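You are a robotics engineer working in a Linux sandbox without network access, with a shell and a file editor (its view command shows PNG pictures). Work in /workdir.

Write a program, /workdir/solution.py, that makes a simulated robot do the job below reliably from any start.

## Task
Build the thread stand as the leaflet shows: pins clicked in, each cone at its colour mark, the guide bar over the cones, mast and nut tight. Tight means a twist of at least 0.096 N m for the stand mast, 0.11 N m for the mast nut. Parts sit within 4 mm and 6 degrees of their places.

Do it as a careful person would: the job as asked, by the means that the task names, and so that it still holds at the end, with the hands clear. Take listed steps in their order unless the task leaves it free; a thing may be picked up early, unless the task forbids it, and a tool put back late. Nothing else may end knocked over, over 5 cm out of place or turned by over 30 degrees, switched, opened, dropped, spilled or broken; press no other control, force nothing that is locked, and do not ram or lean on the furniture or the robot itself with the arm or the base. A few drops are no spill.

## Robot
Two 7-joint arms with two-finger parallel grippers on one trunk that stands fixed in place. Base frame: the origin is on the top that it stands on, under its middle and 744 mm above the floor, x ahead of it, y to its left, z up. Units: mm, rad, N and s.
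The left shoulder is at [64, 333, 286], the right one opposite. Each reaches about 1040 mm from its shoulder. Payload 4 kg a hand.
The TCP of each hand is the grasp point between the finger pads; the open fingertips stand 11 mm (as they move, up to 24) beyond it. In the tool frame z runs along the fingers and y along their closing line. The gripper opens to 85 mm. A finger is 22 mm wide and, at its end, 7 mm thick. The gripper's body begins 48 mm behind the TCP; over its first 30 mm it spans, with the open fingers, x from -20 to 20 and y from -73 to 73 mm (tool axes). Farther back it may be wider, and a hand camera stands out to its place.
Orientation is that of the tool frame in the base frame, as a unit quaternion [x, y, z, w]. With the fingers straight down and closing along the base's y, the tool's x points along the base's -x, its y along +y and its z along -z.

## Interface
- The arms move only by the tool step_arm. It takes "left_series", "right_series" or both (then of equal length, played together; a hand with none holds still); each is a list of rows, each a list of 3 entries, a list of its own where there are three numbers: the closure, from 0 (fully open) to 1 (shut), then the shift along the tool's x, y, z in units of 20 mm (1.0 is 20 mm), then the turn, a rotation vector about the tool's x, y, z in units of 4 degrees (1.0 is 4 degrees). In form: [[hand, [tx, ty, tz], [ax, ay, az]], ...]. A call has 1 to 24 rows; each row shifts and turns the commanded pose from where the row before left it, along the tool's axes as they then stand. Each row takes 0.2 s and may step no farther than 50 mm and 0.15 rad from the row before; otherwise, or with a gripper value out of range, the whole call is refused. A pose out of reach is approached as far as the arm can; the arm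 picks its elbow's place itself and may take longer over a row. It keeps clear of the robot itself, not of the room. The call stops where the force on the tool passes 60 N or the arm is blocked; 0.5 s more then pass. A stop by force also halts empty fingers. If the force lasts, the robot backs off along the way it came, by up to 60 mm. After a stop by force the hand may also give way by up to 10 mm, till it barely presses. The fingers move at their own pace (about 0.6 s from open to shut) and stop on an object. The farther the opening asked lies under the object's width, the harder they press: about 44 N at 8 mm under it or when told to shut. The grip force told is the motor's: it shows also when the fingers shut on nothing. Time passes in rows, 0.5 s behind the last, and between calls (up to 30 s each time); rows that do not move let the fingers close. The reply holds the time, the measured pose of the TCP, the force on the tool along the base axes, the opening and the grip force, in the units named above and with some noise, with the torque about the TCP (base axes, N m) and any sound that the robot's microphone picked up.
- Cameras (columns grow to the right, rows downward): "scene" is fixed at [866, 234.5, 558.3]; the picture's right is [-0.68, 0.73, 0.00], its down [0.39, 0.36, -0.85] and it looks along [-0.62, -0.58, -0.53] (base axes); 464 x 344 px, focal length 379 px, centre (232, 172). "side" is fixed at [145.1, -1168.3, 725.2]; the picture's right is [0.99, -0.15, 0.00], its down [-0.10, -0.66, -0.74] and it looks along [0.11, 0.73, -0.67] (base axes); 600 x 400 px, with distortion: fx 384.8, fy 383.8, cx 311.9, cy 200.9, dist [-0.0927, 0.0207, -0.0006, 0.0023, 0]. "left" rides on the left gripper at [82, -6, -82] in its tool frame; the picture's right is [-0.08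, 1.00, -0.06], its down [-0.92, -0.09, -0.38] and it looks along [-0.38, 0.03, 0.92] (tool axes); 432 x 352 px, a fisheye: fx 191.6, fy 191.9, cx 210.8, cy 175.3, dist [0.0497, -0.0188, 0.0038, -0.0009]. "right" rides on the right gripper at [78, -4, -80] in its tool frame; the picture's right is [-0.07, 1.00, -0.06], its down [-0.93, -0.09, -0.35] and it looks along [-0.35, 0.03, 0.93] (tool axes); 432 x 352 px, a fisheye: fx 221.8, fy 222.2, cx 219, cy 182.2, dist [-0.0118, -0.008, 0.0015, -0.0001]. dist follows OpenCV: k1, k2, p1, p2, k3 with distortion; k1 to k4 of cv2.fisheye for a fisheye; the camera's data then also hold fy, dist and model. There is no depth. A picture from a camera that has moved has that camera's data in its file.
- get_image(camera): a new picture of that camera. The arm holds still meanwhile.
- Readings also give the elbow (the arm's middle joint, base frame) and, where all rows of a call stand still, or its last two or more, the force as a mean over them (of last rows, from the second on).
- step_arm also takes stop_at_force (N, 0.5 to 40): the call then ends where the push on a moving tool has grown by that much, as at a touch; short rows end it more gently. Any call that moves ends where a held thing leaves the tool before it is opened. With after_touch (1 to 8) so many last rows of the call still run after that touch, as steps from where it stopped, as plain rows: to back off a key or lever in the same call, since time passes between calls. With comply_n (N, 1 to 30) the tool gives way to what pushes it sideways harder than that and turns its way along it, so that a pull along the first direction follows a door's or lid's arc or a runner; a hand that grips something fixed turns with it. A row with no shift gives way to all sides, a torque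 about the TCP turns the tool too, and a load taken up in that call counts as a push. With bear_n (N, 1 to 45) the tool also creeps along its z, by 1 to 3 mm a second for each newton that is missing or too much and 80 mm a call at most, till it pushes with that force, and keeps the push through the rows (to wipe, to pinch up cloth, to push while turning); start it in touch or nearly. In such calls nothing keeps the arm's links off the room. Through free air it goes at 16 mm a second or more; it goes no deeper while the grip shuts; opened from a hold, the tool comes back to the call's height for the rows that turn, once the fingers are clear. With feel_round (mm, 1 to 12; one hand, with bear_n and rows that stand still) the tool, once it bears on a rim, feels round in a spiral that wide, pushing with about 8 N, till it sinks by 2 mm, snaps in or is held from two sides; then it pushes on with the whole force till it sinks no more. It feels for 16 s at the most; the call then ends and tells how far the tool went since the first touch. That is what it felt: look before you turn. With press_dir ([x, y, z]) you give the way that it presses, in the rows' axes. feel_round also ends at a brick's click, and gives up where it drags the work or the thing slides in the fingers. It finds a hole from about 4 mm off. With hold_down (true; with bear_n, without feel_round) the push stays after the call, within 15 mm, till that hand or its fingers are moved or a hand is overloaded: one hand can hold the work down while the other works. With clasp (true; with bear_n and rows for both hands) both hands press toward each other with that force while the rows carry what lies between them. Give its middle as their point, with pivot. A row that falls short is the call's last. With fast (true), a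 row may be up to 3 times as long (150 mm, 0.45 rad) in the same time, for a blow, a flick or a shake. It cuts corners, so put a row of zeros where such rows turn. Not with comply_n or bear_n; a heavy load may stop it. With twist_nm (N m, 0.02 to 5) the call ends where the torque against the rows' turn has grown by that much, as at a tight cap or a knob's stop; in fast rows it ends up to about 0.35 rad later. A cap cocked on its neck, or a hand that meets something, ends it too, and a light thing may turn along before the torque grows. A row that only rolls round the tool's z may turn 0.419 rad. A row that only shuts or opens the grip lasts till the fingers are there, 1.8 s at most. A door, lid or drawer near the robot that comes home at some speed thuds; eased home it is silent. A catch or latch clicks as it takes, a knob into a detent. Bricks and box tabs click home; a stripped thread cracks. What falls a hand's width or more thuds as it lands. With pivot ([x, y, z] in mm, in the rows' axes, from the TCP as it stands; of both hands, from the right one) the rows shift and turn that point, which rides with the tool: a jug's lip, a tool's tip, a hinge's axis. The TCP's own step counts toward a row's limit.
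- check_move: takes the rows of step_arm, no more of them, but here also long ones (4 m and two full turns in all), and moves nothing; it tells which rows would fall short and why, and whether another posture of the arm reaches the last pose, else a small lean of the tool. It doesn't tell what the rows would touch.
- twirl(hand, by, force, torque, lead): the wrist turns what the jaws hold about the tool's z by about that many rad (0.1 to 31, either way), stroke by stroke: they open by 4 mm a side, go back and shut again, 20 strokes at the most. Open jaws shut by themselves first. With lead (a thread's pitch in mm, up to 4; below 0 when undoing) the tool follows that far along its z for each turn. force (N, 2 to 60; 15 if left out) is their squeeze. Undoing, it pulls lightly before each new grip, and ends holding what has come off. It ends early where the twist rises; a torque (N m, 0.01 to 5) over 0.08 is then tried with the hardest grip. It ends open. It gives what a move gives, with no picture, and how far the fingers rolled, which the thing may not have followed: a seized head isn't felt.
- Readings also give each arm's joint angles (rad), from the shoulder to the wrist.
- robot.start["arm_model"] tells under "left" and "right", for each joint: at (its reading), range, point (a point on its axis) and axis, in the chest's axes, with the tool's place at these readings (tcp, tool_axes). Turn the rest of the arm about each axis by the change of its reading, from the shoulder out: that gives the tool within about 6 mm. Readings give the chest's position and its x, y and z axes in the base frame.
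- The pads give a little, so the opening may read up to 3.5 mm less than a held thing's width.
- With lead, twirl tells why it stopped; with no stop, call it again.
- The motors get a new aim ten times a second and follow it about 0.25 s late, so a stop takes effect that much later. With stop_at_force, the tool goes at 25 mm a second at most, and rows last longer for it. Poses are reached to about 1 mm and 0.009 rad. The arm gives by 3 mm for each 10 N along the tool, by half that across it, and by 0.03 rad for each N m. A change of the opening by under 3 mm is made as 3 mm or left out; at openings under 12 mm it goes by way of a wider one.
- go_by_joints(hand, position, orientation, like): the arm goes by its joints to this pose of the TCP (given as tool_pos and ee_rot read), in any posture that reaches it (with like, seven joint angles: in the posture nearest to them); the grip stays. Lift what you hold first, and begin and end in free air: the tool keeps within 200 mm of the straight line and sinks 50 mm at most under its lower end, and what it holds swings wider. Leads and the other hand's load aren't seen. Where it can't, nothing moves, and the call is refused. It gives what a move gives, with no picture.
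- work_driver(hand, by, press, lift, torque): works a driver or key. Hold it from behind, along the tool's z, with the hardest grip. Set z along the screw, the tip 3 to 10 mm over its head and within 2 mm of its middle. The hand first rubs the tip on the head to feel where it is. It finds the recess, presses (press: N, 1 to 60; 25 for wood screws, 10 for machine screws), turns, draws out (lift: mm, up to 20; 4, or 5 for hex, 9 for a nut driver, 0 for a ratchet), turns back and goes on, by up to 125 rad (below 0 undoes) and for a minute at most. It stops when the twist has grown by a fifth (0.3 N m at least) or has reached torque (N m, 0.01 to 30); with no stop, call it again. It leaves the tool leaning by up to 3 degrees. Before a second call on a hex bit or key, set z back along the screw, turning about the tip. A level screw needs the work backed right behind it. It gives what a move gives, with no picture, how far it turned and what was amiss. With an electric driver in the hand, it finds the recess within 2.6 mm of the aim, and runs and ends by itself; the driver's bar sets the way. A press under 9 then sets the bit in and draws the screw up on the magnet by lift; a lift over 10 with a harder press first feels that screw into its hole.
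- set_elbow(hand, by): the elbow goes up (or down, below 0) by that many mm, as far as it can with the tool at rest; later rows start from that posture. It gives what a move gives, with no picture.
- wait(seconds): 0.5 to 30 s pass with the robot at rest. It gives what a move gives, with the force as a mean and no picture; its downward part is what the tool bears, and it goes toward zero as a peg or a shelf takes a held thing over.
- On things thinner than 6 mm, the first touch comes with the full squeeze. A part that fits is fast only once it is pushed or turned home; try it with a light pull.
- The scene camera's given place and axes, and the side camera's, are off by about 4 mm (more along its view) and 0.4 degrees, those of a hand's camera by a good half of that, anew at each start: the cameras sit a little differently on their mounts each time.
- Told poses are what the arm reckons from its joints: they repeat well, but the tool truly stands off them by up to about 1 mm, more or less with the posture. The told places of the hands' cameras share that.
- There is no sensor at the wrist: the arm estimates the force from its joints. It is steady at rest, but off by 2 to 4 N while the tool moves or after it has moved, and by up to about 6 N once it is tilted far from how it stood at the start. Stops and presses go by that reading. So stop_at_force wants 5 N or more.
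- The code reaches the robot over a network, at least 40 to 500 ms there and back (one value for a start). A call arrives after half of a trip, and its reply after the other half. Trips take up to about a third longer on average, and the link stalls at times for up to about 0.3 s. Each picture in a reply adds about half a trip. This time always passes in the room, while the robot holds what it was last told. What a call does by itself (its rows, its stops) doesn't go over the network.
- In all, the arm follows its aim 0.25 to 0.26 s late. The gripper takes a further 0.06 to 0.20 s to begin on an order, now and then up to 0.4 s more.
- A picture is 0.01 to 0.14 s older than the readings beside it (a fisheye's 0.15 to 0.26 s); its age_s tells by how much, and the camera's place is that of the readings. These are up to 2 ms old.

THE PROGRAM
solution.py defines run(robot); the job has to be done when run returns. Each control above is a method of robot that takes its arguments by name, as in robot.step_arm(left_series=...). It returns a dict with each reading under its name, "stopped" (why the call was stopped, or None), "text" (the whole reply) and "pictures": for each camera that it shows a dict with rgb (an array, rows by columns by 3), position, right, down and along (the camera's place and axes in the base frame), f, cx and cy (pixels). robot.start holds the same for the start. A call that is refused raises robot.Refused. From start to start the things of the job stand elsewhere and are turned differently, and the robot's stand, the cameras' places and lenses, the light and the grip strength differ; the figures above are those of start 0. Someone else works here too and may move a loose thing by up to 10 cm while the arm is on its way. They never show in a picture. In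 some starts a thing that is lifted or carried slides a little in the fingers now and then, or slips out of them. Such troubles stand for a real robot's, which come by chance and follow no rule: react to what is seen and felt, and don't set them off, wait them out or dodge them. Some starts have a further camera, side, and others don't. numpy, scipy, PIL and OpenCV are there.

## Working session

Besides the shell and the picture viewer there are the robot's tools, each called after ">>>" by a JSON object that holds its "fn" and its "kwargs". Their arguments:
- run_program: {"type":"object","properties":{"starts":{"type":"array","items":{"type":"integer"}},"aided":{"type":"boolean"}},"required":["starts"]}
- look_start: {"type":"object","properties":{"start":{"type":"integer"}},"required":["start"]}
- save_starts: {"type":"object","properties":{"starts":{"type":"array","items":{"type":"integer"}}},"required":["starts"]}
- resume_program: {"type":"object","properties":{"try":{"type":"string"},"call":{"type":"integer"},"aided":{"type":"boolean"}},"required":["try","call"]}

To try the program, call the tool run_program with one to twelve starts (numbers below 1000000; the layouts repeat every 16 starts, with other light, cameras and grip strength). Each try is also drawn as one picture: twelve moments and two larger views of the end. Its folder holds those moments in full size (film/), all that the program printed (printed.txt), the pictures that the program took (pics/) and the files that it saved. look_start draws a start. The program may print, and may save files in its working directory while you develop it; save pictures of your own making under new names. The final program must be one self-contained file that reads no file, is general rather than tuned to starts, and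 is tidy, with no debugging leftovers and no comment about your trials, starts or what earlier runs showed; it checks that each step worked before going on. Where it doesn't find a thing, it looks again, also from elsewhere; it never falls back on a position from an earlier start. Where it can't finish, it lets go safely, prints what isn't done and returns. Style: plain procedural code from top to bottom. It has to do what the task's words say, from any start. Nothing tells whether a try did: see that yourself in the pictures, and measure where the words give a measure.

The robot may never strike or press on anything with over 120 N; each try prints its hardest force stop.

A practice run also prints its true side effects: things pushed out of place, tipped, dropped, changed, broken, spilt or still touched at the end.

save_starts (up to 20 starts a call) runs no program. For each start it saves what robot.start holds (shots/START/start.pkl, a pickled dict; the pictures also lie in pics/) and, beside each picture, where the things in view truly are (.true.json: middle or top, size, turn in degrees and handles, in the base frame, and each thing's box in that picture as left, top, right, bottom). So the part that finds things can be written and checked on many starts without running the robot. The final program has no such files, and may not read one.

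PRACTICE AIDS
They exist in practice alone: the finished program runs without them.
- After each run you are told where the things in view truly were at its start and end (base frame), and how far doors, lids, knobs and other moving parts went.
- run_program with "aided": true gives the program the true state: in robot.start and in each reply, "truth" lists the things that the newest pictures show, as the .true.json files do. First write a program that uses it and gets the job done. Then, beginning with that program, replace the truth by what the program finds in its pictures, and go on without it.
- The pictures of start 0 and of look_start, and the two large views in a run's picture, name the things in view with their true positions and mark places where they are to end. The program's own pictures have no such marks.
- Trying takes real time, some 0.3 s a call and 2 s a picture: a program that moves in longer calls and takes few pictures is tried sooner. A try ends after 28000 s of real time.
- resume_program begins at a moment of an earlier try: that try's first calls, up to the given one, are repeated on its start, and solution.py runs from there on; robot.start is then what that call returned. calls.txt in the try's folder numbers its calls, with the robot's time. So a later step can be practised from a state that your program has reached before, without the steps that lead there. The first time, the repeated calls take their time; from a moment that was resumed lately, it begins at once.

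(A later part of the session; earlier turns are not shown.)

```bash
cd /workdir && wc -l src/*.py && cat src/0_head.py src/1_cam.py src/2_parts.py
```

```text
   41 src/0_head.py
  134 src/1_cam.py
  189 src/2_parts.py
  185 src/3_arm.py
  140 src/4_plan.py
  159 src/5_see.py
  194 src/6_job.py
   27 src/9_dev.py
 1069 total
"""Builds the thread stand: mast, pins, felt pads, cone holders, cones, guide bar and nut.

The arm next to the stand's base does the work. Its hand camera finds each part by the part's
edges, watches it in the fingers and checks it in its place. Lengths are in mm.
"""
import cv2
import numpy as np
from scipy.spatial.transform import Rotation

UP = np.array([0.0, 0.0, 1.0])
ZERO = [0.0, 0.0, 0.0]


class Setback(Exception):
    """A step did not work."""


def unit(v):
    v = np.asarray(v, float)
    return v / (np.linalg.norm(v, axis=-1, keepdims=True) + 1e-12)


def rotation(vector):
    return Rotation.from_rotvec(vector).as_matrix()


def rotation_vector(matrix):
    return Rotation.from_matrix(matrix).as_rotvec()


def at_height(point, z):
    return np.array([point[0], point[1], z], float)


def apart(a, b):
    """The horizontal distance of two points."""
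    return float(np.hypot(a[0] - b[0], a[1] - b[1]))


def heading(direction):
    return np.degrees(np.arctan2(direction[1], direction[0]))


# ---------------------------------------------------------------- pictures

FINE = 2


def project(view, points):
    """The pixels of base-frame points in a picture."""
    local = (points - view["position"]) @ view["axes"]
    x, y, z = local[..., 0], local[..., 1], local[..., 2]
    k = view["dist"]
    radius = np.hypot(x, y) + 1e-9
    if view["model"] == "fisheye":
        t = np.arctan2(radius, z)
        gain = t * (1 + t * t * (k[0] + t * t * (k[1] + t * t * (k[2] + t * t * k[3])))) / radius
    else:
        t = np.minimum(radius / np.maximum(z, 1e-3), 1.5)
        gain = t * (1 + t * t * (k[0] + t * t * k[1])) / radius
    return np.stack([x * gain, y * gain], -1) * view["focal"] + view["centre"]


def sample(image, pixels, zoom=1):
    """Image values between the pixels; zero outside."""
    flat = ((pixels + 0.5) * zoom - 0.5).astype(np.float32).reshape(-1, 2)
    grid = np.resize(flat, (len(flat) // 1024 + 1, 1024, 2))
    values = cv2.remap(image, grid, None, cv2.INTER_LINEAR).reshape(grid.size // 2, -1)
    return values[:len(flat)].reshape(pixels.shape[:-1] + image.shape[2:])


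def remount(view, mount):
    """The view with its camera shifted and turned from the told pose, in the camera's axes."""
    position, axes = view["told"]
    return dict(view, position=position + axes @ mount[:3], axes=axes @ rotation(mount[3:] / 200))


def make_view(picture, mount, hand):
    """A picture with its edge maps; the hand (point groups) and the lens's dark rim are masked."""
    axes = Rotation.from_matrix(np.stack([picture[k] for k in ("right", "down", "along")], 1)).as_matrix()
    rgb = np.asarray(picture["rgb"], np.float32)
    view = remount({"told": (np.array(picture["position"], float), axes), "rgb": rgb,
                    "focal": np.array([picture["f"], picture.get("fy", picture["f"])]),
                    "centre": np.array([picture["cx"], picture["cy"]]) - 0.5,
                    "dist": picture.get("dist", np.zeros(4)), "model": picture.get("model")}, mount)

    level = cv2.resize(np.sqrt(rgb + 10), None, fx=FINE, fy=FINE, interpolation=cv2.INTER_CUBIC)
    level = cv2.GaussianBlur(level, None, 0.6 * FINE)
    gx, gy = (cv2.Sobel(level, cv2.CV_32F, i, 1 - i, scale=FINE / 8) for i in (1, 0))
    xx, yy, xy = (gx * gx).mean(2), (gy * gy).mean(2), (gx * gy).mean(2)
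    peak = cv2.dilate(xx + yy, cv2.getStructuringElement(cv2.MORPH_ELLIPSE, (7, 7)))
    peak = cv2.GaussianBlur(peak, None, 1.0) + 0.1 ** 2
    view["edges"] = np.dstack([(xx - yy) / peak, 2 * xy / peak, gx.mean(2), gy.mean(2)])
    view["slopes"] = np.dstack([xx, yy, xy])

    _, areas = cv2.connectedComponents((cv2.blur(rgb.max(2), (3, 3)) < 9).astype(np.uint8))
    corners = areas[[0, 0, -1, -1], [0, -1, 0, -1]]
    hidden = np.isin(areas, corners[corners > 0]).astype(np.uint8)
    for points in hand:
        cv2.fillConvexPoly(hidden, cv2.convexHull(project(view, points).round().astype(np.int32)), 1)
    view["open"] = 1 - cv2.dilate(hidden, np.ones((7, 7))).astype(np.float32)
    return view


def edge_pixels(view, points, tangents):
    """Edge elements in a picture: their pixels and their normals, which point out of the part."""
    pixels = project(view, points)
    along = unit(project(view, points + 0.2 * tangents) - pixels)
    return pixels, np.stack([-along[..., 1], along[..., 0]], -1)


def edge_match(view, pixels, normals, shade):
    """How well the picture's edges lie along the elements, from -1 to 1."""
    found = sample(view["edges"], pixels, FINE)
    nx, ny = normals[..., 0], normals[..., 1]
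    match = found[..., 0] * (nx * nx - ny * ny) + found[..., 1] * 2 * nx * ny
    wrong_way = shade * (found[..., 2] * nx + found[..., 3] * ny) > 0
    return np.where(wrong_way, np.minimum(match, 0), match)


def score(views, outline, origins, axes, least=0.5):
    """The mean edge match of an outline at many poses, with at least so many views' worth in sight."""
    total, seen = np.zeros(len(origins)), np.zeros(len(origins))
    for view in views:
        in_sight = np.nonzero(unit(origins - view["position"]) @ view["axes"][:, 2] > 0.35)[0]
        for some in np.array_split(in_sight, len(in_sight) // 4000 + 1):
            points, tangents, shade, weight = outline(origins[some], axes[some], view["position"])
            pixels, normals = edge_pixels(view, points, tangents)
            weight = weight / (weight.sum(1, keepdims=True) + 1e-9) * sample(view["open"], pixels)
            total[some] += (weight * edge_match(view, pixels, normals, shade)).sum(1)
            seen[some] += weight.sum(1)
    return total / np.maximum(seen, least)


def edge_offsets(view, pixels, normals, shade, reach):
    """How far along its normal each element's edge lies in the picture, and how clear it is."""
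    steps = np.arange(-reach, reach + 0.01, 0.5)
    along, normals = pixels[:, None] + normals[:, None] * steps[:, None], normals[:, None]
    nx, ny = normals[..., 0], normals[..., 1]
    slopes = sample(view["slopes"], along, FINE)
    slope = np.sqrt(np.abs(slopes[..., 0] * nx * nx + slopes[..., 1] * ny * ny + 2 * slopes[..., 2] * nx * ny))
    before, here, after = slope[:, :-2], slope[:, 1:-1], slope[:, 2:]
    clear = edge_match(view, along, normals, shade[:, None])[:, 1:-1] * ((here >= before) & (here > after))
    best = np.arange(len(pixels)), np.argmax(clear * np.exp(-(steps[1:-1] / reach) ** 2), 1)
    between = (before - after)[best] / ((before - 2 * here + after)[best] - 1e-9)
    return steps[1:-1][best[1]] + 0.25 * np.clip(between, -1, 1), np.maximum(clear[best] - 0.15, 0)


def fit(scene, spread, reaches=(4, 3, 2, 2, 2)):
    """The parameters, about zero within spread, that lay scene(parameters) on the pictures' edges.

    scene gives a list of (view, outline, origin, axes).
    """
    def elements(values):
        return [(view, *(item[0] for item in outline(origin[None], axes[None], view["position"])))
                for view, outline, origin, axes in scene(values)]

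    values, prior = np.zeros(len(spread)), 0.5 / np.square(spread)
    for reach in reaches:
        nudged = [elements(values + 0.05 * row) for row in np.eye(len(values))]
        slopes, offsets, weights = [], [], []
        for index, (view, points, tangents, shade, weight) in enumerate(elements(values)):
            pixels, normals = edge_pixels(view, points, tangents)
            offset, clear = edge_offsets(view, pixels, normals, shade, reach)
            slopes.append(np.stack([((project(*other[index][:2]) - pixels) * normals).sum(1) / 0.05
                                    for other in nudged], 1))
            offsets.append(offset)
            weights.append(weight * clear * sample(view["open"], pixels))
        slopes, offsets, weights = np.vstack(slopes), np.concatenate(offsets), np.concatenate(weights)
        step = np.zeros(len(values))
        for width in (reach, reach / 2, reach / 3, reach / 3):
            weighed = slopes.T * weights / (1 + ((offsets - slopes @ step) / width) ** 2) ** 2
            step = np.linalg.solve(weighed @ slopes + np.diag(prior), weighed @ offsets - prior * values)
        values = values + step
    return values


# ---------------------------------------------------------------- the parts' outlines

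SEATS = (-128.0, -52.0, 52.0, 128.0)
BASE_THICK, TRAY_THICK, BAR_THICK = 23.0, 9.0, 8.0
MARK_OUT = -42.3
LIGHT, DARK = 1, -1


def flat_outline(scale, z, rectangles, holes):
    """The outline of a flat face: rectangles (x, y, length, width, shade) and holes (x, radius)."""
    rows = []
    for x, y, length, width, shade in rectangles:
        corners = np.array([[-1, -1], [1, -1], [1, 1], [-1, 1], [-1, -1]]) * [length / 2, width / 2] + [x, y]
        for a, b in zip(corners, corners[1:]):
            count = int(np.linalg.norm(b - a) / 30) + 3
            rows += [(*(a + (b - a) * (i + 1) / (count + 1)), z, *unit(b - a), 0, shade) for i in range(count)]
    for x, radius in holes:
        rows += [(x + radius * np.cos(a), radius * np.sin(a), z, -np.sin(a), np.cos(a), 0, DARK)
                 for a in np.arange(10) * np.pi / 5]
    rows = np.array(rows)

    def outline(origins, axes, eye):
        ones, turned = np.ones((len(origins), len(rows))), axes.transpose(0, 2, 1)
        return origins[:, None] + scale * rows[:, :3] @ turned, rows[:, 3:6] @ turned, ones * rows[:, 6], ones
    return outline


def base_outline(scale, holes=SEATS):
    marks = [(x, MARK_OUT, 44, 18, DARK) for x in SEATS]
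    return flat_outline(scale, 0, [(0, 0, 340.8, 110.8, LIGHT)] + marks, [(x, 5.9) for x in holes])


def bar_outline(scale):
    return flat_outline(scale, BAR_THICK, [(0, 0, 287, 20.8, LIGHT)], [(0, 2.6)] + [(x, 2.2) for x in SEATS])


def upright(yaw):
    return rotation(np.multiply.outer(yaw, UP))


def grid_about(centre, reach, step):
    x, y = np.meshgrid(*[np.arange(-reach, reach + 1e-6, step)] * 2)
    return (centre + np.stack([x, y, 0 * x], -1))[np.hypot(x, y) <= reach]


def strongest(origins, scores, spacing, count):
    """Indices of the best scores that lie apart."""
    chosen, scores = [], scores.copy()
    while len(chosen) < count and scores.max() > 0:
        chosen.append(int(np.argmax(scores)))
        scores[np.linalg.norm(origins - origins[chosen[-1]], axis=1) < spacing] = 0
    return chosen


def flat_candidates(view, outline, centre, reach, count):
    """Likely level poses (origin, yaw) of a flat outline, at the height of centre."""
    step, half = 2.5, 76
    line = np.arange(-reach - step * half, reach + step * half, step)
    ground = centre + np.stack([*np.meshgrid(line, line), np.zeros((len(line),) * 2)], -1)
    pixels = project(view, ground)
    grey = cv2.GaussianBlur(np.sqrt(sample(view["rgb"].min(2), pixels) + 10), None, 1.0)
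    slopes = [cv2.Sobel(grey, cv2.CV_32F, i, 1 - i, scale=1 / 8) for i in (1, 0)]
    gain = sample(view["open"], pixels) / (np.hypot(*slopes) + 0.15)
    best, best_yaw = np.zeros(grey.shape), np.zeros(grey.shape)
    for yaw in np.radians(np.arange(0, 360, 2.0)):
        points, tangents, shade, _ = (item[0] for item in outline(np.zeros((1, 3)), upright([yaw]), None))
        column, row = (np.round(points[:, :2] / step).astype(int) + half).T
        response = 0
        for slope, inward in zip(slopes, (-tangents[:, 1], tangents[:, 0])):
            kernel = np.zeros((2 * half + 1,) * 2, np.float32)
            np.add.at(kernel, (row, column), shade * inward / len(shade))
            response = response + cv2.filter2D(slope * gain, -1, kernel, borderType=cv2.BORDER_CONSTANT)
        best_yaw[response > best] = yaw
        best = np.maximum(best, response)
    best[np.linalg.norm(ground - centre, axis=-1) > reach] = 0
    ground = ground.reshape(-1, 3)
    return [(ground[i], best_yaw.flat[i]) for i in strongest(ground, best.ravel(), 12, count)]


# Sections of the round parts from foot to top: (radius, height, weight of the circle there, its
# shade, weight of the side that follows). The last circle of a hollow part is its bore.
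SECTIONS = {
    "mast": [(7.9, 0, 0.5, 0, 4), (8, 180, 1.5, 0, 0), (2.6, 180, 0, 0, 1), (2.3, 200, 0.5, 0, 0)],
    "pin": [(5.5, 0, 0.3, DARK, 0.3), (5.5, 14, 0, 0, 0), (6, 14, 0, 0, 3), (5.7, 84, 0, 0, 0.5),
            (3.1, 95, 2, LIGHT, 0)],
    "pad": [(26.8, 0, 2, DARK, 0), (26.8, 8.7, 3, 0, 0), (6.3, 8.7, 1, 0, 0)],
    "holder": [(16, 0, 2, DARK, 2), (11.7, 42, 1.5, 0, 0), (5.6, 42, 1.5, DARK, 0)],
    "cone": [(26.3, 6, 1.5, 0, 3), (19.3, 89.5, 1.5, 0, 0), (12, 89.5, 0, 0, 0.3), (12, 100, 1, 0, 0),
             (7.9, 100, 2, DARK, 0)],
    "nut": [(13.8, 0, 2, 0, 0.5), (13.5, 11, 3, 0, 0), (2.5, 11, 1.5, DARK, 0)],
    "stud": [(3.5, 0, 1, DARK, 2), (3.5, 17, 1, 0, 0)],
}


def round_outline(kind, scale):
    """The outline of a round part as seen from an eye: its visible circles and its two sides."""
    section = np.array(SECTIONS[kind], float) * [scale, scale, 1, 1, 1]
    ends = np.vstack([[0, section[0, 1]], section[:, :2], [0, section[-1, 1]]])
    faces = unit(np.diff(ends, axis=0))[:, ::-1] * [1, -1]
    circles, sides = [], []
    for i, (radius, z, weight, shade, side_weight) in enumerate(section):
        count = 2 * int(4 + radius / 3) if weight else 0
        circles += [(radius, z, (k + 0.5) * 2 * np.pi / count, weight / count, shade, *faces[i], *faces[i + 1])
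                    for k in range(count)]
        dr, dz = ends[i + 2] - ends[i + 1]
        count = int(1.5 + dz / 14) if side_weight else 0
        sides += [(radius + dr * (k + 0.5) / count, z + dz * (k + 0.5) / count, sign, side_weight / count / 2,
                   shade, dr / dz) for k in range(count) for sign in (-1, 1)]
    circles, sides = np.array(circles).T, np.array(sides).reshape(-1, 6).T

    def outline(origins, axes, eye):
        up = axes[:, None, :, 2]
        high = ((eye - origins[:, None]) * up).sum(-1)
        toward = eye - origins[:, None] - high[..., None] * up
        far, toward = np.linalg.norm(toward, axis=-1) + 1e-6, unit(toward)
        across = np.cross(up, toward)

        def outward(angle):
            return np.cos(angle)[..., None] * toward + np.sin(angle)[..., None] * across

        radius, z, angle, weight, shade, *normals = circles
        facing = [(far * np.cos(angle) - radius) * nr + (high - z) * nz > 0 for nr, nz in (normals[:2], normals[2:])]
        first = (radius[:, None] * outward(angle) + z[:, None] * up + origins[:, None],
                 outward(angle + np.pi / 2) * np.sign(high - z)[..., None],
                 shade * (high - z > 0.5 * far), weight * (facing[0] | facing[1]) * 8)
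        radius, z, sign, weight, shade, slope = sides
        cosine = (radius + slope * (high - z)) / far
        rim = outward(sign * np.arccos(np.clip(cosine, -1, 1)))
        second = (radius[:, None] * rim + z[:, None] * up + origins[:, None],
                  (slope[:, None] * rim + up) * sign[:, None], shade + 0 * far, weight * (np.abs(cosine) < 0.8) * 8)
        return [np.concatenate(pair, 1) for pair in zip(first, second)]
    return outline


def new_part(kind, scale, origin, axes):
    """A part at a pose. Its spine is a row of discs (x, y, z, radius) that fill it out."""
    if kind == "bar":
        outline, spine = bar_outline(scale), [(x, 0, z, 11) for x in np.linspace(-134, 134, 19) for z in (0, BAR_THICK)]
    else:
        radii, heights = np.array(SECTIONS[kind])[:, :2].T
        levels = np.arange(0, heights[-1], 18)
        outline = round_outline(kind, scale)
        spine = [(0, 0, z, r) for z, r in sorted([*zip(levels, np.interp(levels, heights, radii)), *zip(heights, radii)])]
    return {"kind": kind, "origin": origin, "axes": axes, "outline": outline, "spine": scale * np.array(spine)}


def part_points(part):
    angles = np.arange(12) * np.pi / 6
    ring = np.stack([np.cos(angles), np.sin(angles), 0 * angles], 1)
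    points = part["spine"][:, None, :3] + part["spine"][:, None, 3:] * ring
    return points.reshape(-1, 3) @ part["axes"].T + part["origin"]


def part_posts(part):
    """Upright posts (x, y, radius, top) that hold a part."""
    x, y, z = (part["spine"][:, :3] @ part["axes"].T + part["origin"]).T
    radii = part["spine"][:, 3]
    return np.stack([x, y, radii, z + radii * np.hypot(*part["axes"][:2, 2])], 1)


def without(view, parts):
    """The view with some parts masked."""
    mask = view["open"].copy()
    for part in parts:
        rings = project(view, part_points(part)).round().astype(np.int32).reshape(-1, 12, 2)
        for first in range(len(rings)):
            hull = cv2.convexHull(rings[first:first + 4].reshape(-1, 2))
            cv2.fillConvexPoly(mask, hull, 0)
            cv2.polylines(mask, [hull], True, 0, 3)
    return dict(view, open=mask)


def freedoms(shifts, turns=ZERO, axes=np.eye(3)):
    """Ways in which a part may be off: so many mm along the axes and degrees about them."""
    rows = np.kron(np.eye(2), axes.T) * np.r_[shifts, np.radians(turns)][:, None]
    return rows[rows.any(1)]


def refine(views, part, ways, reaches=(4, 3, 2, 2), least=0.5):
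    """The part as it fits the views, with its score."""
    def pose(values):
        twist = values @ ways
        return part["origin"] + twist[:3], rotation(twist[3:]) @ part["axes"]

    origin, axes = pose(fit(lambda values: [(view, part["outline"], *pose(values)) for view in views],
                            np.ones(len(ways)), reaches))
    return dict(part, origin=origin, axes=axes, score=score(views, part["outline"], origin[None], axes[None], least)[0])
```

```bash
cd /workdir && cat src/3_arm.py src/4_plan.py
```

```text
# ---------------------------------------------------------------- the arm's reach and outline

WRIST_BACK = 309.5
JOINT_MARGIN = np.array([0.1, 0.1, 0.1, 0.012, 0.1, 0.08, 0.12])
JOINT_EASE = np.array([1, 1, 0.4, 1, 1, 1, 1])


def tool_axes(yaw, lean=0.0):
    """Fingers down and the camera toward yaw; the wrist leans away from the camera (degrees)."""
    return Rotation.from_euler("ZY", [yaw, -lean], degrees=True).as_matrix() @ np.diag([1.0, -1, -1])


def forward(arm, joints):
    """The tool's place and axes, and a point and the axis of each joint."""
    model = arm["model"]
    turns = rotation(unit(model["axis"]) * (joints - model["at"])[:, None])
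    axes, shift, points, lines = np.eye(3), arm["chest"], [], []
    for turn, point, line in zip(turns, model["point"], model["axis"]):
        points.append(axes @ point + shift)
        lines.append(axes @ line)
        shift = shift + axes @ (point - turn @ point)
        axes = axes @ turn
    return axes @ model["tcp"] + shift, axes @ model["tool_axes"].T, np.array(points), np.array(lines)


def solve_joints(arm, place, axes, joints):
    low, high = arm["model"]["range"].T + [JOINT_MARGIN, -JOINT_MARGIN]
    joints = np.clip(joints, low, high)
    for _ in range(40):
        tcp, now, points, lines = forward(arm, joints)
        error = np.r_[(place - tcp) / 300, rotation_vector(axes @ now.T)]
        if np.abs(error).max() < 5e-4:
            return joints
        jacobian = np.vstack([np.cross(lines, tcp - points).T / 300, lines.T])
        ease = JOINT_EASE
        for _ in range(2):
            eased = jacobian * ease
            step = ease * (eased.T @ np.linalg.solve(eased @ eased.T + 1e-3 * np.eye(6), error))
            ease = ease * ~(((joints <= low) & (step < 0)) | ((joints >= high) & (step > 0)))
        joints = np.clip(joints + step * min(1, 0.3 / (np.abs(step).max() + 1e-9)), low, high)
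    return None


def posture(arm, place, axes):
    """Joint angles with the elbow up that reach a pose, or None."""
    wrist = place - WRIST_BACK * axes[:, 2] - arm["shoulder"]
    if not 240 < np.linalg.norm(wrist) < 725:
        return None
    sense = np.sign(arm["model"]["axis"][0][2])
    seed = np.array([sense * np.arctan2(wrist[1], wrist[0]), 0.4, 0, 1.8, 0, 0.94, 0])
    rest = forward(arm, seed)[1].T @ axes
    seed[6] = -sense * np.arctan2(rest[1, 0] - rest[0, 1], rest[0, 0] + rest[1, 1])
    joints = solve_joints(arm, place, axes, seed)
    if joints is None or abs(joints[2]) > 1.0 or abs(joints[4]) > 1.7 or joints[5] < 0.25:
        return None
    return joints


def tip_reach(gap):
    """How far the fingertips stand beyond the TCP at an opening."""
    return np.sqrt(57.15 ** 2 - (gap / 2 - 5.5) ** 2) - 32.9


def box_points(xs, ys, zs):
    grids = [np.linspace(a, b, int(abs(b - a) / 9) + 2) for a, b in (xs, ys, zs)]
    return np.stack(np.meshgrid(*grids), -1).reshape(-1, 3)


def finger_boxes(gap):
    """Point groups that fill out the fingers and their links, in the tool frame."""
    half, tip = gap / 2, tip_reach(gap)
    boxes = [box_points((-11, 11), (half, half + 7.5), (tip - 18, tip)),
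             box_points((-11, 11), (half, half + 14), (tip - 38, tip - 20)),
             box_points((-15, 15), (half, half + 28), (tip - 54, tip - 40)),
             box_points((-15, 15), (half / 2, half / 2 + 50), (tip - 72, tip - 56)),
             box_points((-20, 20), (0, 64 + gap / 10), (-88, -49))]
    return boxes + [box * [1, -1, 1] for box in boxes]


def hand_points(gap):
    """Points that fill out the fingers, gripper, cameras and wrist, in the tool frame."""
    angle, back = np.meshgrid(np.arange(0, 6.28, 0.26), np.arange(-100, -330, -15))
    wrist = np.stack([39 * np.cos(angle), 39 * np.sin(angle), back], -1).reshape(-1, 3)
    return np.vstack([*finger_boxes(gap), wrist,
                      box_points((-58, -37), (-17, 17), (-118, -79)),
                      box_points((66, 102), (-19, 19), (-112, -76)),
                      box_points((38, 78), (-47, 47), (-170, -134))])


def clearance(points, posts):
    """The least distance of points from upright posts (x, y, radius, top)."""
    if not len(posts):
        return 999.0
    posts = np.asarray(posts, float)
    side = np.linalg.norm(points[:, None, :2] - posts[:, :2], axis=-1) - posts[:, 2]
    return float(np.maximum(side, points[:, None, 2] - posts[:, 3]).min())


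def own_clearance(arm, points, joints):
    """The least distance of points from the trunk, the arm's column and the upper arm."""
    x, y, z = arm["shoulder"]
    shoulder, elbow = forward(arm, joints)[2][[1, 3]]
    bone = elbow - shoulder
    nearest = shoulder + np.clip((points - shoulder) @ bone / (bone @ bone), 0, 1)[:, None] * bone
    return min(np.linalg.norm(points - nearest, axis=1).min() - 55,
               clearance(points, [(x, y, 48, z), (x, -y, 60, z + 60), (0, 0, 75, 140), (0, 0, 45, 2000)]))


def plan_column(arm, place, axes, top, gap):
    """Joint angles at height top from which the tool goes straight down to place, or None."""
    joints = posture(arm, place, axes)
    points = hand_points(gap) @ axes.T
    for z in np.linspace(place[2], max(top, place[2]), 4):
        if joints is not None:
            joints = solve_joints(arm, at_height(place, z), axes, joints)
        if joints is None or joints[3] < 0.25 or own_clearance(arm, points + at_height(place, z), joints) < 3:
            return None
    return joints


# ---------------------------------------------------------------- moving

def new_arm(robot, hand):
    model = {key: np.array(value, float) for key, value in robot.start["arm_model"][hand].items()}
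    chest = np.array(robot.start["chest position"], float)
    arm = {"robot": robot, "hand": hand, "model": model, "chest": chest, "sounds": [],
           "shoulder": chest + at_height(model["point"][0], model["point"][1][2]),
           "opening": 85.0, "mount": np.zeros(6)}
    take_reply(arm, robot.start)
    return arm


def take_reply(arm, reply, aim=None):
    """Keeps a reply's readings. Without a known aim, the next move starts from the pose read."""
    hand = arm["hand"]
    arm["place"] = np.array(reply[hand + "_tool_pos"], float)
    arm["axes"] = Rotation.from_quat(reply[hand + "_ee_rot"]).as_matrix()
    arm["joints"] = np.array(reply[hand + "_joint angles"], float)
    arm["force"] = np.array(reply[hand + "_wrist_force"], float)
    arm["gap"] = reply[hand + "_finger_gap"]
    arm["aim"] = aim if aim and not reply["stopped"] else (arm["place"], arm["axes"])
    if reply.get("heard"):
        arm["sounds"].append(str(reply["heard"]))
    trace(arm, reply)  # DEV
    return reply


def play(arm, rows, aim=None, **options):
    return take_reply(arm, arm["robot"].step_arm(**{arm["hand"] + "_series": rows}, **options), aim)


def still_rows(arm, count):
    return [[1 - arm["opening"] / 85, ZERO, ZERO]] * count


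def rows_to(arm, place, axes, step):
    start, start_axes = arm["aim"]
    turn = rotation_vector(start_axes.T @ axes)
    count = int(np.ceil(max(np.linalg.norm(place - start) / step, np.linalg.norm(turn) / 0.12, 1)))
    return [[1 - arm["opening"] / 85,
             ((place - start) @ start_axes @ rotation(turn * i / count) / count / 20).tolist(),
             (np.degrees(turn) / count / 4).tolist()] for i in range(count)]


def move(arm, place, axes=None, step=35.0, rest=0, **options):
    """Moves the tool in a straight line. Tells whether a force stopped it."""
    axes = arm["aim"][1] if axes is None else axes
    rows = rows_to(arm, place, axes, step) + still_rows(arm, rest)
    for first in range(0, len(rows), 24):
        if play(arm, rows[first:first + 24], (place, axes), **options)["stopped"]:
            return True
    return False


def set_opening(arm, opening):
    arm["opening"] = float(np.clip(opening, 0, 85))
    play(arm, still_rows(arm, 1), arm["aim"])


def swing(arm, place, axes, joints):
    reply = arm["robot"].go_by_joints(hand=arm["hand"], position=place.tolist(), like=joints.tolist(),
                                      orientation=Rotation.from_matrix(axes).as_quat().tolist())
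    take_reply(arm, reply, (place, axes))


# ---------------------------------------------------------------- paths and grips

# Per kind: the width where it is gripped and the height of the fingertips' middle over its foot.
# Flat parts are gripped as low as the fingers go.
GRIPS = {"mast": (16, 169), "pin": (12, 70), "pad": (54, 0), "holder": (28, 33), "cone": (43, 76),
         "bar": (20, 0), "nut": (28, 0)}
# Per kind: the height of its foot over the base where it meets its mate, where the hand lets go
# of it at the lowest, and where it is home.
LEVELS = {"mast": (17, 5, 0), "pin": (0, -9, -15), "pad": (80, 0, 0), "holder": (80, 9, 9), "cone": (80, 9, 9),
          "bar": (200, 180, 180), "nut": (200, 192, 188)}
SCREWED = ("mast", "nut")
SLIDE = {"pad": 56, "holder": 32, "cone": 24}
MOST_LEAN = {"mast": 0, "nut": 0, "pad": 8, "bar": 16}
FINGER_PLAY = 14
STROKE = 200


def carried(job, place=None, axes=None):
    """The part in the fingers, with the tool where it is or at another pose."""
    arm, held = job["arm"], job["held"]
    place, axes = (arm["place"], arm["axes"]) if place is None else (place, axes)
    return dict(held, origin=place + axes @ held["origin"], axes=axes @ held["axes"])


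def obstacles(job, but=None):
    return np.vstack([job["leaflet"]] + [part_posts(part) for part in job["loose"] + job["built"] if part is not but])


def room(job, points, posts):
    """The least distance of points from the posts and from the base's height."""
    near = np.all((posts[:, :2] > points[:, :2].min(0) - 70) & (posts[:, :2] < points[:, :2].max(0) + 70), 1)
    return clearance(points[points[:, 2] < posts[:, 3].max() + 30], posts[near]) if points[:, 2].min() < 290 else 99.0


def highest(arm, place, axes, joints, top):
    """Joint angles for the tool straight above place, at height top or as near to it as it gets."""
    for z in np.linspace(place[2], max(top, place[2]), 7)[1:]:
        higher = solve_joints(arm, at_height(place, z), axes, joints)
        if higher is None or higher[3] < 0.25:
            break
        joints = higher
    return joints


def travel(job, place, axes):
    """Takes the tool to a pose in free air: up, over the things in the way, and down."""
    arm, posts = job["arm"], obstacles(job)
    goal = posture(arm, place, axes)
    if goal is None:
        raise Setback("a pose is out of reach")
    body = hand_points(arm["gap"])
    if job["held"]:
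        body = np.vstack([body, part_points(job["held"])])
    for top in np.arange(min(arm["place"][2], place[2]), 520, 25):
        first, last = highest(arm, arm["place"], arm["axes"], arm["joints"], top), highest(arm, place, axes, goal, top)
        gaps = []
        for joints in np.linspace(first, last, 25):
            tcp, turned = forward(arm, joints)[:2]
            points = body @ turned.T + tcp
            gaps.append(min(room(job, points, posts), points[:, 2].min() - job["base"]["origin"][2] - 10,
                            own_clearance(arm, points, joints) + 15))
        if min(gaps) > 15:
            break
    else:
        raise Setback("there is no free way")
    log("travel", place, "top", top, first, last)  # DEV
    move(arm, at_height(arm["place"], forward(arm, first)[0][2]))
    for joints in np.linspace(first, last, int(np.abs(last - first).max() / 1.3) + 2)[1:]:
        swing(arm, *forward(arm, joints)[:2], joints)
    if move(arm, place, axes):
        raise Setback("the arm met something on its way")


def grip_offset(job, kind, axes):
    """From an upright part's foot to the TCP that grips it."""
    width, height = job["scale"] * np.array(GRIPS[kind])
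    lowest = 11 * (abs(axes[2, 0]) + abs(axes[2, 2])) + (-1.2 if kind == "pad" else 1.0 if kind == "nut" else -2)
    return max(height, lowest) * UP - (tip_reach(width) - 11) * axes[:, 2]


def best_yaw(job, kind, foot, lean, yaws, posts, raises=(0,)):
    """The best way (cost, yaw, raise) to hold a part at foot, or so much higher, with a lean."""
    arm, options = job["arm"], []
    opening = job["scale"] * GRIPS[kind][0] + FINGER_PLAY
    body = hand_points(opening)
    for yaw in yaws:
        axes = tool_axes(yaw, lean)
        outward = unit(at_height(foot - arm["shoulder"], 0)) @ upright(np.radians(yaw))[:, 0]
        for extra in raises:
            place = foot + extra * UP + grip_offset(job, kind, axes)
            gap = min(room(job, body @ axes.T + place, posts), 16)
            if gap > 3:
                options.append(((16 - gap) ** 2 / 8 + 0.5 * extra + 3 * (1 - outward), yaw, extra, place, axes))
            if gap > 12:
                break
    for cost, yaw, extra, place, axes in sorted(options, key=lambda option: option[0]):
        if plan_column(arm, place - 2 * UP, axes, place[2] + 110, opening) is not None:
            return cost, yaw, extra
    return np.inf, 0, 0


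def grip_yaws(kind, axes):
    return heading(axes[:, 0]) + np.arange(0, 360, 180 if kind == "bar" else 15)


def on_base(job, seat, height):
    return job["base"]["origin"] + job["scale"] * job["base"]["axes"] @ [seat, 0, height]


def plan_put(job, kind, seat, lean):
    """The best way (cost, yaw, raise, tilt) to bring a part to its seat. A pad may go aslant onto its pin's point."""
    foot, yaws = on_base(job, seat, LEVELS[kind][1]), grip_yaws(kind, job["base"]["axes"])
    if kind in SCREWED:
        yaws = [heading(foot - job["arm"]["shoulder"]) + STROKE / 2]
    posts = obstacles(job)[obstacles(job)[:, 3] > foot[2]]
    ways = [(*best_yaw(job, kind, foot, lean, yaws, posts, range(0, SLIDE.get(kind, 0) + 1, 8)), 0)]
    if kind == "pad" and lean and ways[0][0] == np.inf:
        for tilt in np.sign(lean) * np.array([5, 10]):
            cost, yaw, extra = best_yaw(job, kind, foot, lean + tilt, yaws, posts, (62 * job["scale"],))
            ways.append((cost + abs(tilt), yaw, extra, tilt))
    return min(ways)


def plan_take(job, part, seat):
    """The tool's axes for a grip that suits both the part's place and its seat."""
    kind, best = part["kind"], (np.inf, 0, 0)
    most = MOST_LEAN.get(kind, 40)
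    for lean in sorted(range(-most, most + 1, 8), key=abs):
        cost = 0.3 * abs(lean)
        if cost < best[0]:
            cost += plan_put(job, kind, seat, lean)[0]
        if cost < best[0]:
            more, yaw, _ = best_yaw(job, kind, part["origin"], lean, grip_yaws(kind, part["axes"]), obstacles(job, part))
            best = min(best, (cost + more, yaw, lean))
    log("plan", kind, seat, best)  # DEV
    if best[0] == np.inf:
        raise Setback(f"no grip suits the {kind}")
    return best[1:]
```

```bash
cd /workdir && cat src/5_see.py src/9_dev.py dev/build.sh
```

```text
# ---------------------------------------------------------------- finding things

# Per kind: how many there are and the least score of a real one.
KIT = {"cone": (4, 0.3), "pad": (4, 0.33), "holder": (4, 0.3), "bar": (1, 0.52), "mast": (1, 0.33),
       "nut": (1, 0.3), "pin": (4, 0.22)}


def look(arm):
    play(arm, still_rows(arm, 1), arm["aim"])
    picture = arm["robot"].get_image(camera=arm["hand"])["pictures"][arm["hand"]]
    keep_view(arm, picture)  # DEV
    return make_view(picture, arm["mount"], [box @ arm["axes"].T + arm["place"] for box in finger_boxes(arm["gap"])])


def look_from(job, poses):
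    """Views from those of the poses that the arm can get to."""
    views = []
    for place, axes in poses:
        try:
            travel(job, place, axes)
            views.append(look(job["arm"]))
        except (Setback, job["arm"]["robot"].Refused) as why:
            log("no view", place, why)  # DEV
            continue
    return views


def overlook(arm, point, height):
    """A tool pose that has the camera above a point, or as near to that as is easy."""
    way = at_height(point - arm["shoulder"], 0)
    place = arm["shoulder"] + unit(way) * np.clip(np.linalg.norm(way) - 80, 170, 640)
    return at_height(place, height), tool_axes(heading(way))


def fit_base(views, origin, yaw, scale, spread, reaches):
    """The base as it fits the views. The spread is of x, y, z, yaw and scale (mm at its ends), and the mount."""
    def scene(values):
        return [(remount(view, values[5:]), base_outline(scale + values[4] / 170), origin + values[:3],
                 upright(yaw + values[3] / 170)) for view in views]

    values = fit(scene, spread, reaches)
    _, outline, origin, axes = scene(values)[0]
    match = score([item[0] for item in scene(values)], outline, origin[None], axes[None], 0.8)[0]
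    return {"score": match, "origin": origin, "axes": axes, "outline": outline, "yaw": yaw + values[3] / 170,
            "scale": scale + values[4] / 170, "mount": values[5:]}


def search_base(view, centre, reach):
    found = [fit_base([view], origin, yaw, 0.96, [10, 10, 8, 10, 3] + [0.01] * 6, (5, 4, 3, 2))
             for origin, yaw in flat_candidates(view, base_outline(0.96), centre, reach, 6)]
    return max(found, key=lambda base: base["score"])


def find_base(robot):
    """Both hands look over the table; gives the arm next to the base, and the base."""
    arms = sorted((new_arm(robot, hand) for hand in ("left", "right")), key=lambda arm: -abs(arm["place"][1]))
    for x, y in ((300, 420), (220, 560), (330, 330)):
        found = []
        for arm in arms:
            place = np.array([x, y * np.sign(arm["shoulder"][1]), 370.0])
            swing(arm, place, tool_axes(0), posture(arm, place, tool_axes(0)))
            found.append(search_base(look(arm), at_height(place, 15), 450))
        base = max(found, key=lambda base: base["score"])
        if base["score"] > 0.42:
            return min(arms, key=lambda arm: apart(arm["shoulder"], base["origin"])), base
    raise Setback("the base was not found")


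def measure_base(job):
    """Looks at the base from all sides, which gives its place and size and the camera's true mount."""
    base = job["base"]
    views = look_from(job, [overlook(job["arm"], on_base(job, 0, 0) - 100 * base["axes"][:, 1], 280)])
    if views:
        base = search_base(views[0], base["origin"], 130)
    outward = np.degrees(base["yaw"]) - 90
    views += look_from(job, [(base["origin"] + base["axes"] @ [0, -out, high], tool_axes(outward + yaw, lean))
                             for yaw, lean, out, high in ((150, 25, 20, 115), (90, 0, 80, 125), (0, -15, 20, 135),
                                                          (0, -40, 0, 105), (-90, 0, 80, 125), (-150, 25, 20, 115))])
    base = fit_base(views, base["origin"], base["yaw"], base["scale"], [20, 20, 8, 20, 5, 3, 3, 3, 1, 1, 1],
                    (12, 8, 6, 4, 3, 2, 2, 2))
    log("base", {k: v for k, v in base.items() if k not in ("outline", "axes")})  # DEV
    if base["score"] < 0.45:
        raise Setback("the base could not be measured")
    job.update(base=base, scale=base["scale"])
    job["arm"]["mount"] = base["mount"]
    views = [remount(view, base["mount"]) for view in views]
    job["marks"] = {seat: colour_at(views, lambda eye: on_base(job, seat, 0) + base["scale"] * MARK_OUT * base["axes"][:, 1])
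                    for seat in SEATS}


def colour_at(views, spot):
    """The shares of red, green and blue at the point spot(eye)."""
    colours = [np.ones(3) / 3]
    for view in views:
        pixel = project(view, spot(view["position"])[None])
        if sample(view["open"], pixel)[0] > 0.9:
            rgb = sample(view["rgb"], pixel)[0] + 1
            colours += [rgb / rgb.sum()] * 2
    return np.median(colours, 0)


def detect(job, views, kind, centre, reach, count):
    """Upright parts of a kind on the tray about centre, the clearest first."""
    floor = at_height(centre, on_base(job, 0, TRAY_THICK - BASE_THICK)[2])
    part, least = new_part(kind, job["scale"], floor, np.eye(3)), 0.6 * len(views)
    if kind == "bar":
        found = [refine(views, dict(part, origin=origin - BAR_THICK * UP, axes=upright(yaw)),
                        freedoms([5, 5, 4], [0, 2, 2], upright(yaw)), (6, 4, 3, 2, 2), least)
                 for view in views[:2]
                 for origin, yaw in flat_candidates(view, part["outline"], floor + 14 * UP, reach, 3)]
    else:
        grid = grid_about(floor, reach, 3.0)
        scores = score(views, part["outline"], grid, np.broadcast_to(np.eye(3), (len(grid), 3, 3)), least)
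        ways = freedoms([5, 5, 0.5], [0.6, 0.6, 0] if kind in ("pin", "mast") else ZERO)
        found = [refine(views, dict(part, origin=grid[i]), ways, (3, 2, 2), least)
                 for i in strongest(grid, scores, 12, count + 4)]
    return sorted(found, key=lambda part: -part["score"])


def overlap(part, other):
    return clearance(part_posts(part)[:1, [0, 1, 3]] - 5 * UP, part_posts(other)) < 3


def survey(job, centre):
    """Looks at a tray from three sides and notes the loose parts there."""
    arm, axes = job["arm"], job["base"]["axes"]
    poses = [overlook(arm, centre + axes @ [x, y, 0], job["base"]["origin"][2] + 245)
             for x, y in ((-80, -60), (0, 65), (80, -60))]
    views = look_from(job, sorted(poses, key=lambda pose: apart(pose[0], arm["place"])))
    if not views:
        raise Setback("the tray cannot be looked at")
    job["loose"] = [part for part in job["loose"] if apart(part["origin"], centre) > 250]
    for kind, (count, least) in KIT.items():
        missing = count - sum(part["kind"] == kind for part in job["loose"] + job["built"])
        found = detect(job, views, kind, centre, 240, missing) if missing else []
        log("detect", kind, np.array([part["score"] for part in found]))  # DEV
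        for part in found:
            if missing and part["score"] > least and not any(overlap(part, other) for other in job["loose"] + job["built"]):
                part["colour"] = colour_at(views, lambda eye: part["origin"] + job["scale"] * (
                    70 * UP + 21 * unit(at_height(eye - part["origin"], 0))))
                job["loose"].append(part)
                missing -= 1
    log("loose", [(part["kind"], part["origin"]) for part in job["loose"]])  # DEV


def track_stand(job, view):
    """Follows the stand if it has shifted."""
    hiding = job["built"] + job["loose"] + ([carried(job)] if job["held"] else [])
    old = job["base"]
    new = refine([without(view, hiding)], old, freedoms([4, 4, 0], [0, 0, 1.5]), (8, 5, 3, 2, 2), 0.15)
    log("stand", new["score"], new["origin"] - old["origin"], np.degrees(rotation_vector(new["axes"] @ old["axes"].T)[2]))  # DEV
    if new["score"] < 0.3:
        raise Setback("the stand is not where it was")
    turn = new["axes"] @ old["axes"].T
    for part in job["built"]:
        part.update(origin=new["origin"] + turn @ (part["origin"] - old["origin"]), axes=turn @ part["axes"])
    job["base"] = new


import pickle  # DEV
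np.set_printoptions(precision=2, suppress=True, linewidth=200, legacy="1.25")
DEVS = {"views": 0, "jobs": 0, "shows": 0}
def log(*a):
    with open("log.txt", "a") as f: print(*[round(float(x), 2) if isinstance(x, (float, np.floating)) else x for x in a], file=f)
def trace(arm, r):
    if arm["robot"].__class__.__name__ == "Fake": return
    h = arm["hand"]
    extra = [l for l in r["text"].split("\n") if not l.startswith(("left", "right", "chest", "clock"))]
    log("   .", r["clock"], h[0], r[h + "_tool_pos"], "F", r[h + "_wrist_force"], "g", r[h + "_finger_gap"], r[h + "_finger_force"], "q", arm["joints"].round(1), *extra)
def strip(x):
    if isinstance(x, dict): return {k: strip(v) for k, v in x.items() if k not in ("robot", "outline")}
    if isinstance(x, list): return [strip(v) for v in x]
    return x
def dump(tag, x):
    with open("dev.pkl", "ab") as f: pickle.dump((tag, x), f)
def keep_view(arm, picture):
    log("  view", DEVS["views"]); DEVS["views"] += 1
    dump("view", (strip(arm), strip(DEVS.get("job"))))
def keep_job(job, kind, seat):
    DEVS["job"] = job
    log("  wall", round(__import__("os").path.getmtime("log.txt")) % 100000)
    dump("job", (kind, seat, strip(job)))
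def show(view, *parts):
    dump("show", (DEVS["views"] - 1, strip(list(parts))))
cd /workdir && cat src/[0-9]*.py "$@" > solution.py && python -m py_compile solution.py && rm -rf __pycache__
```

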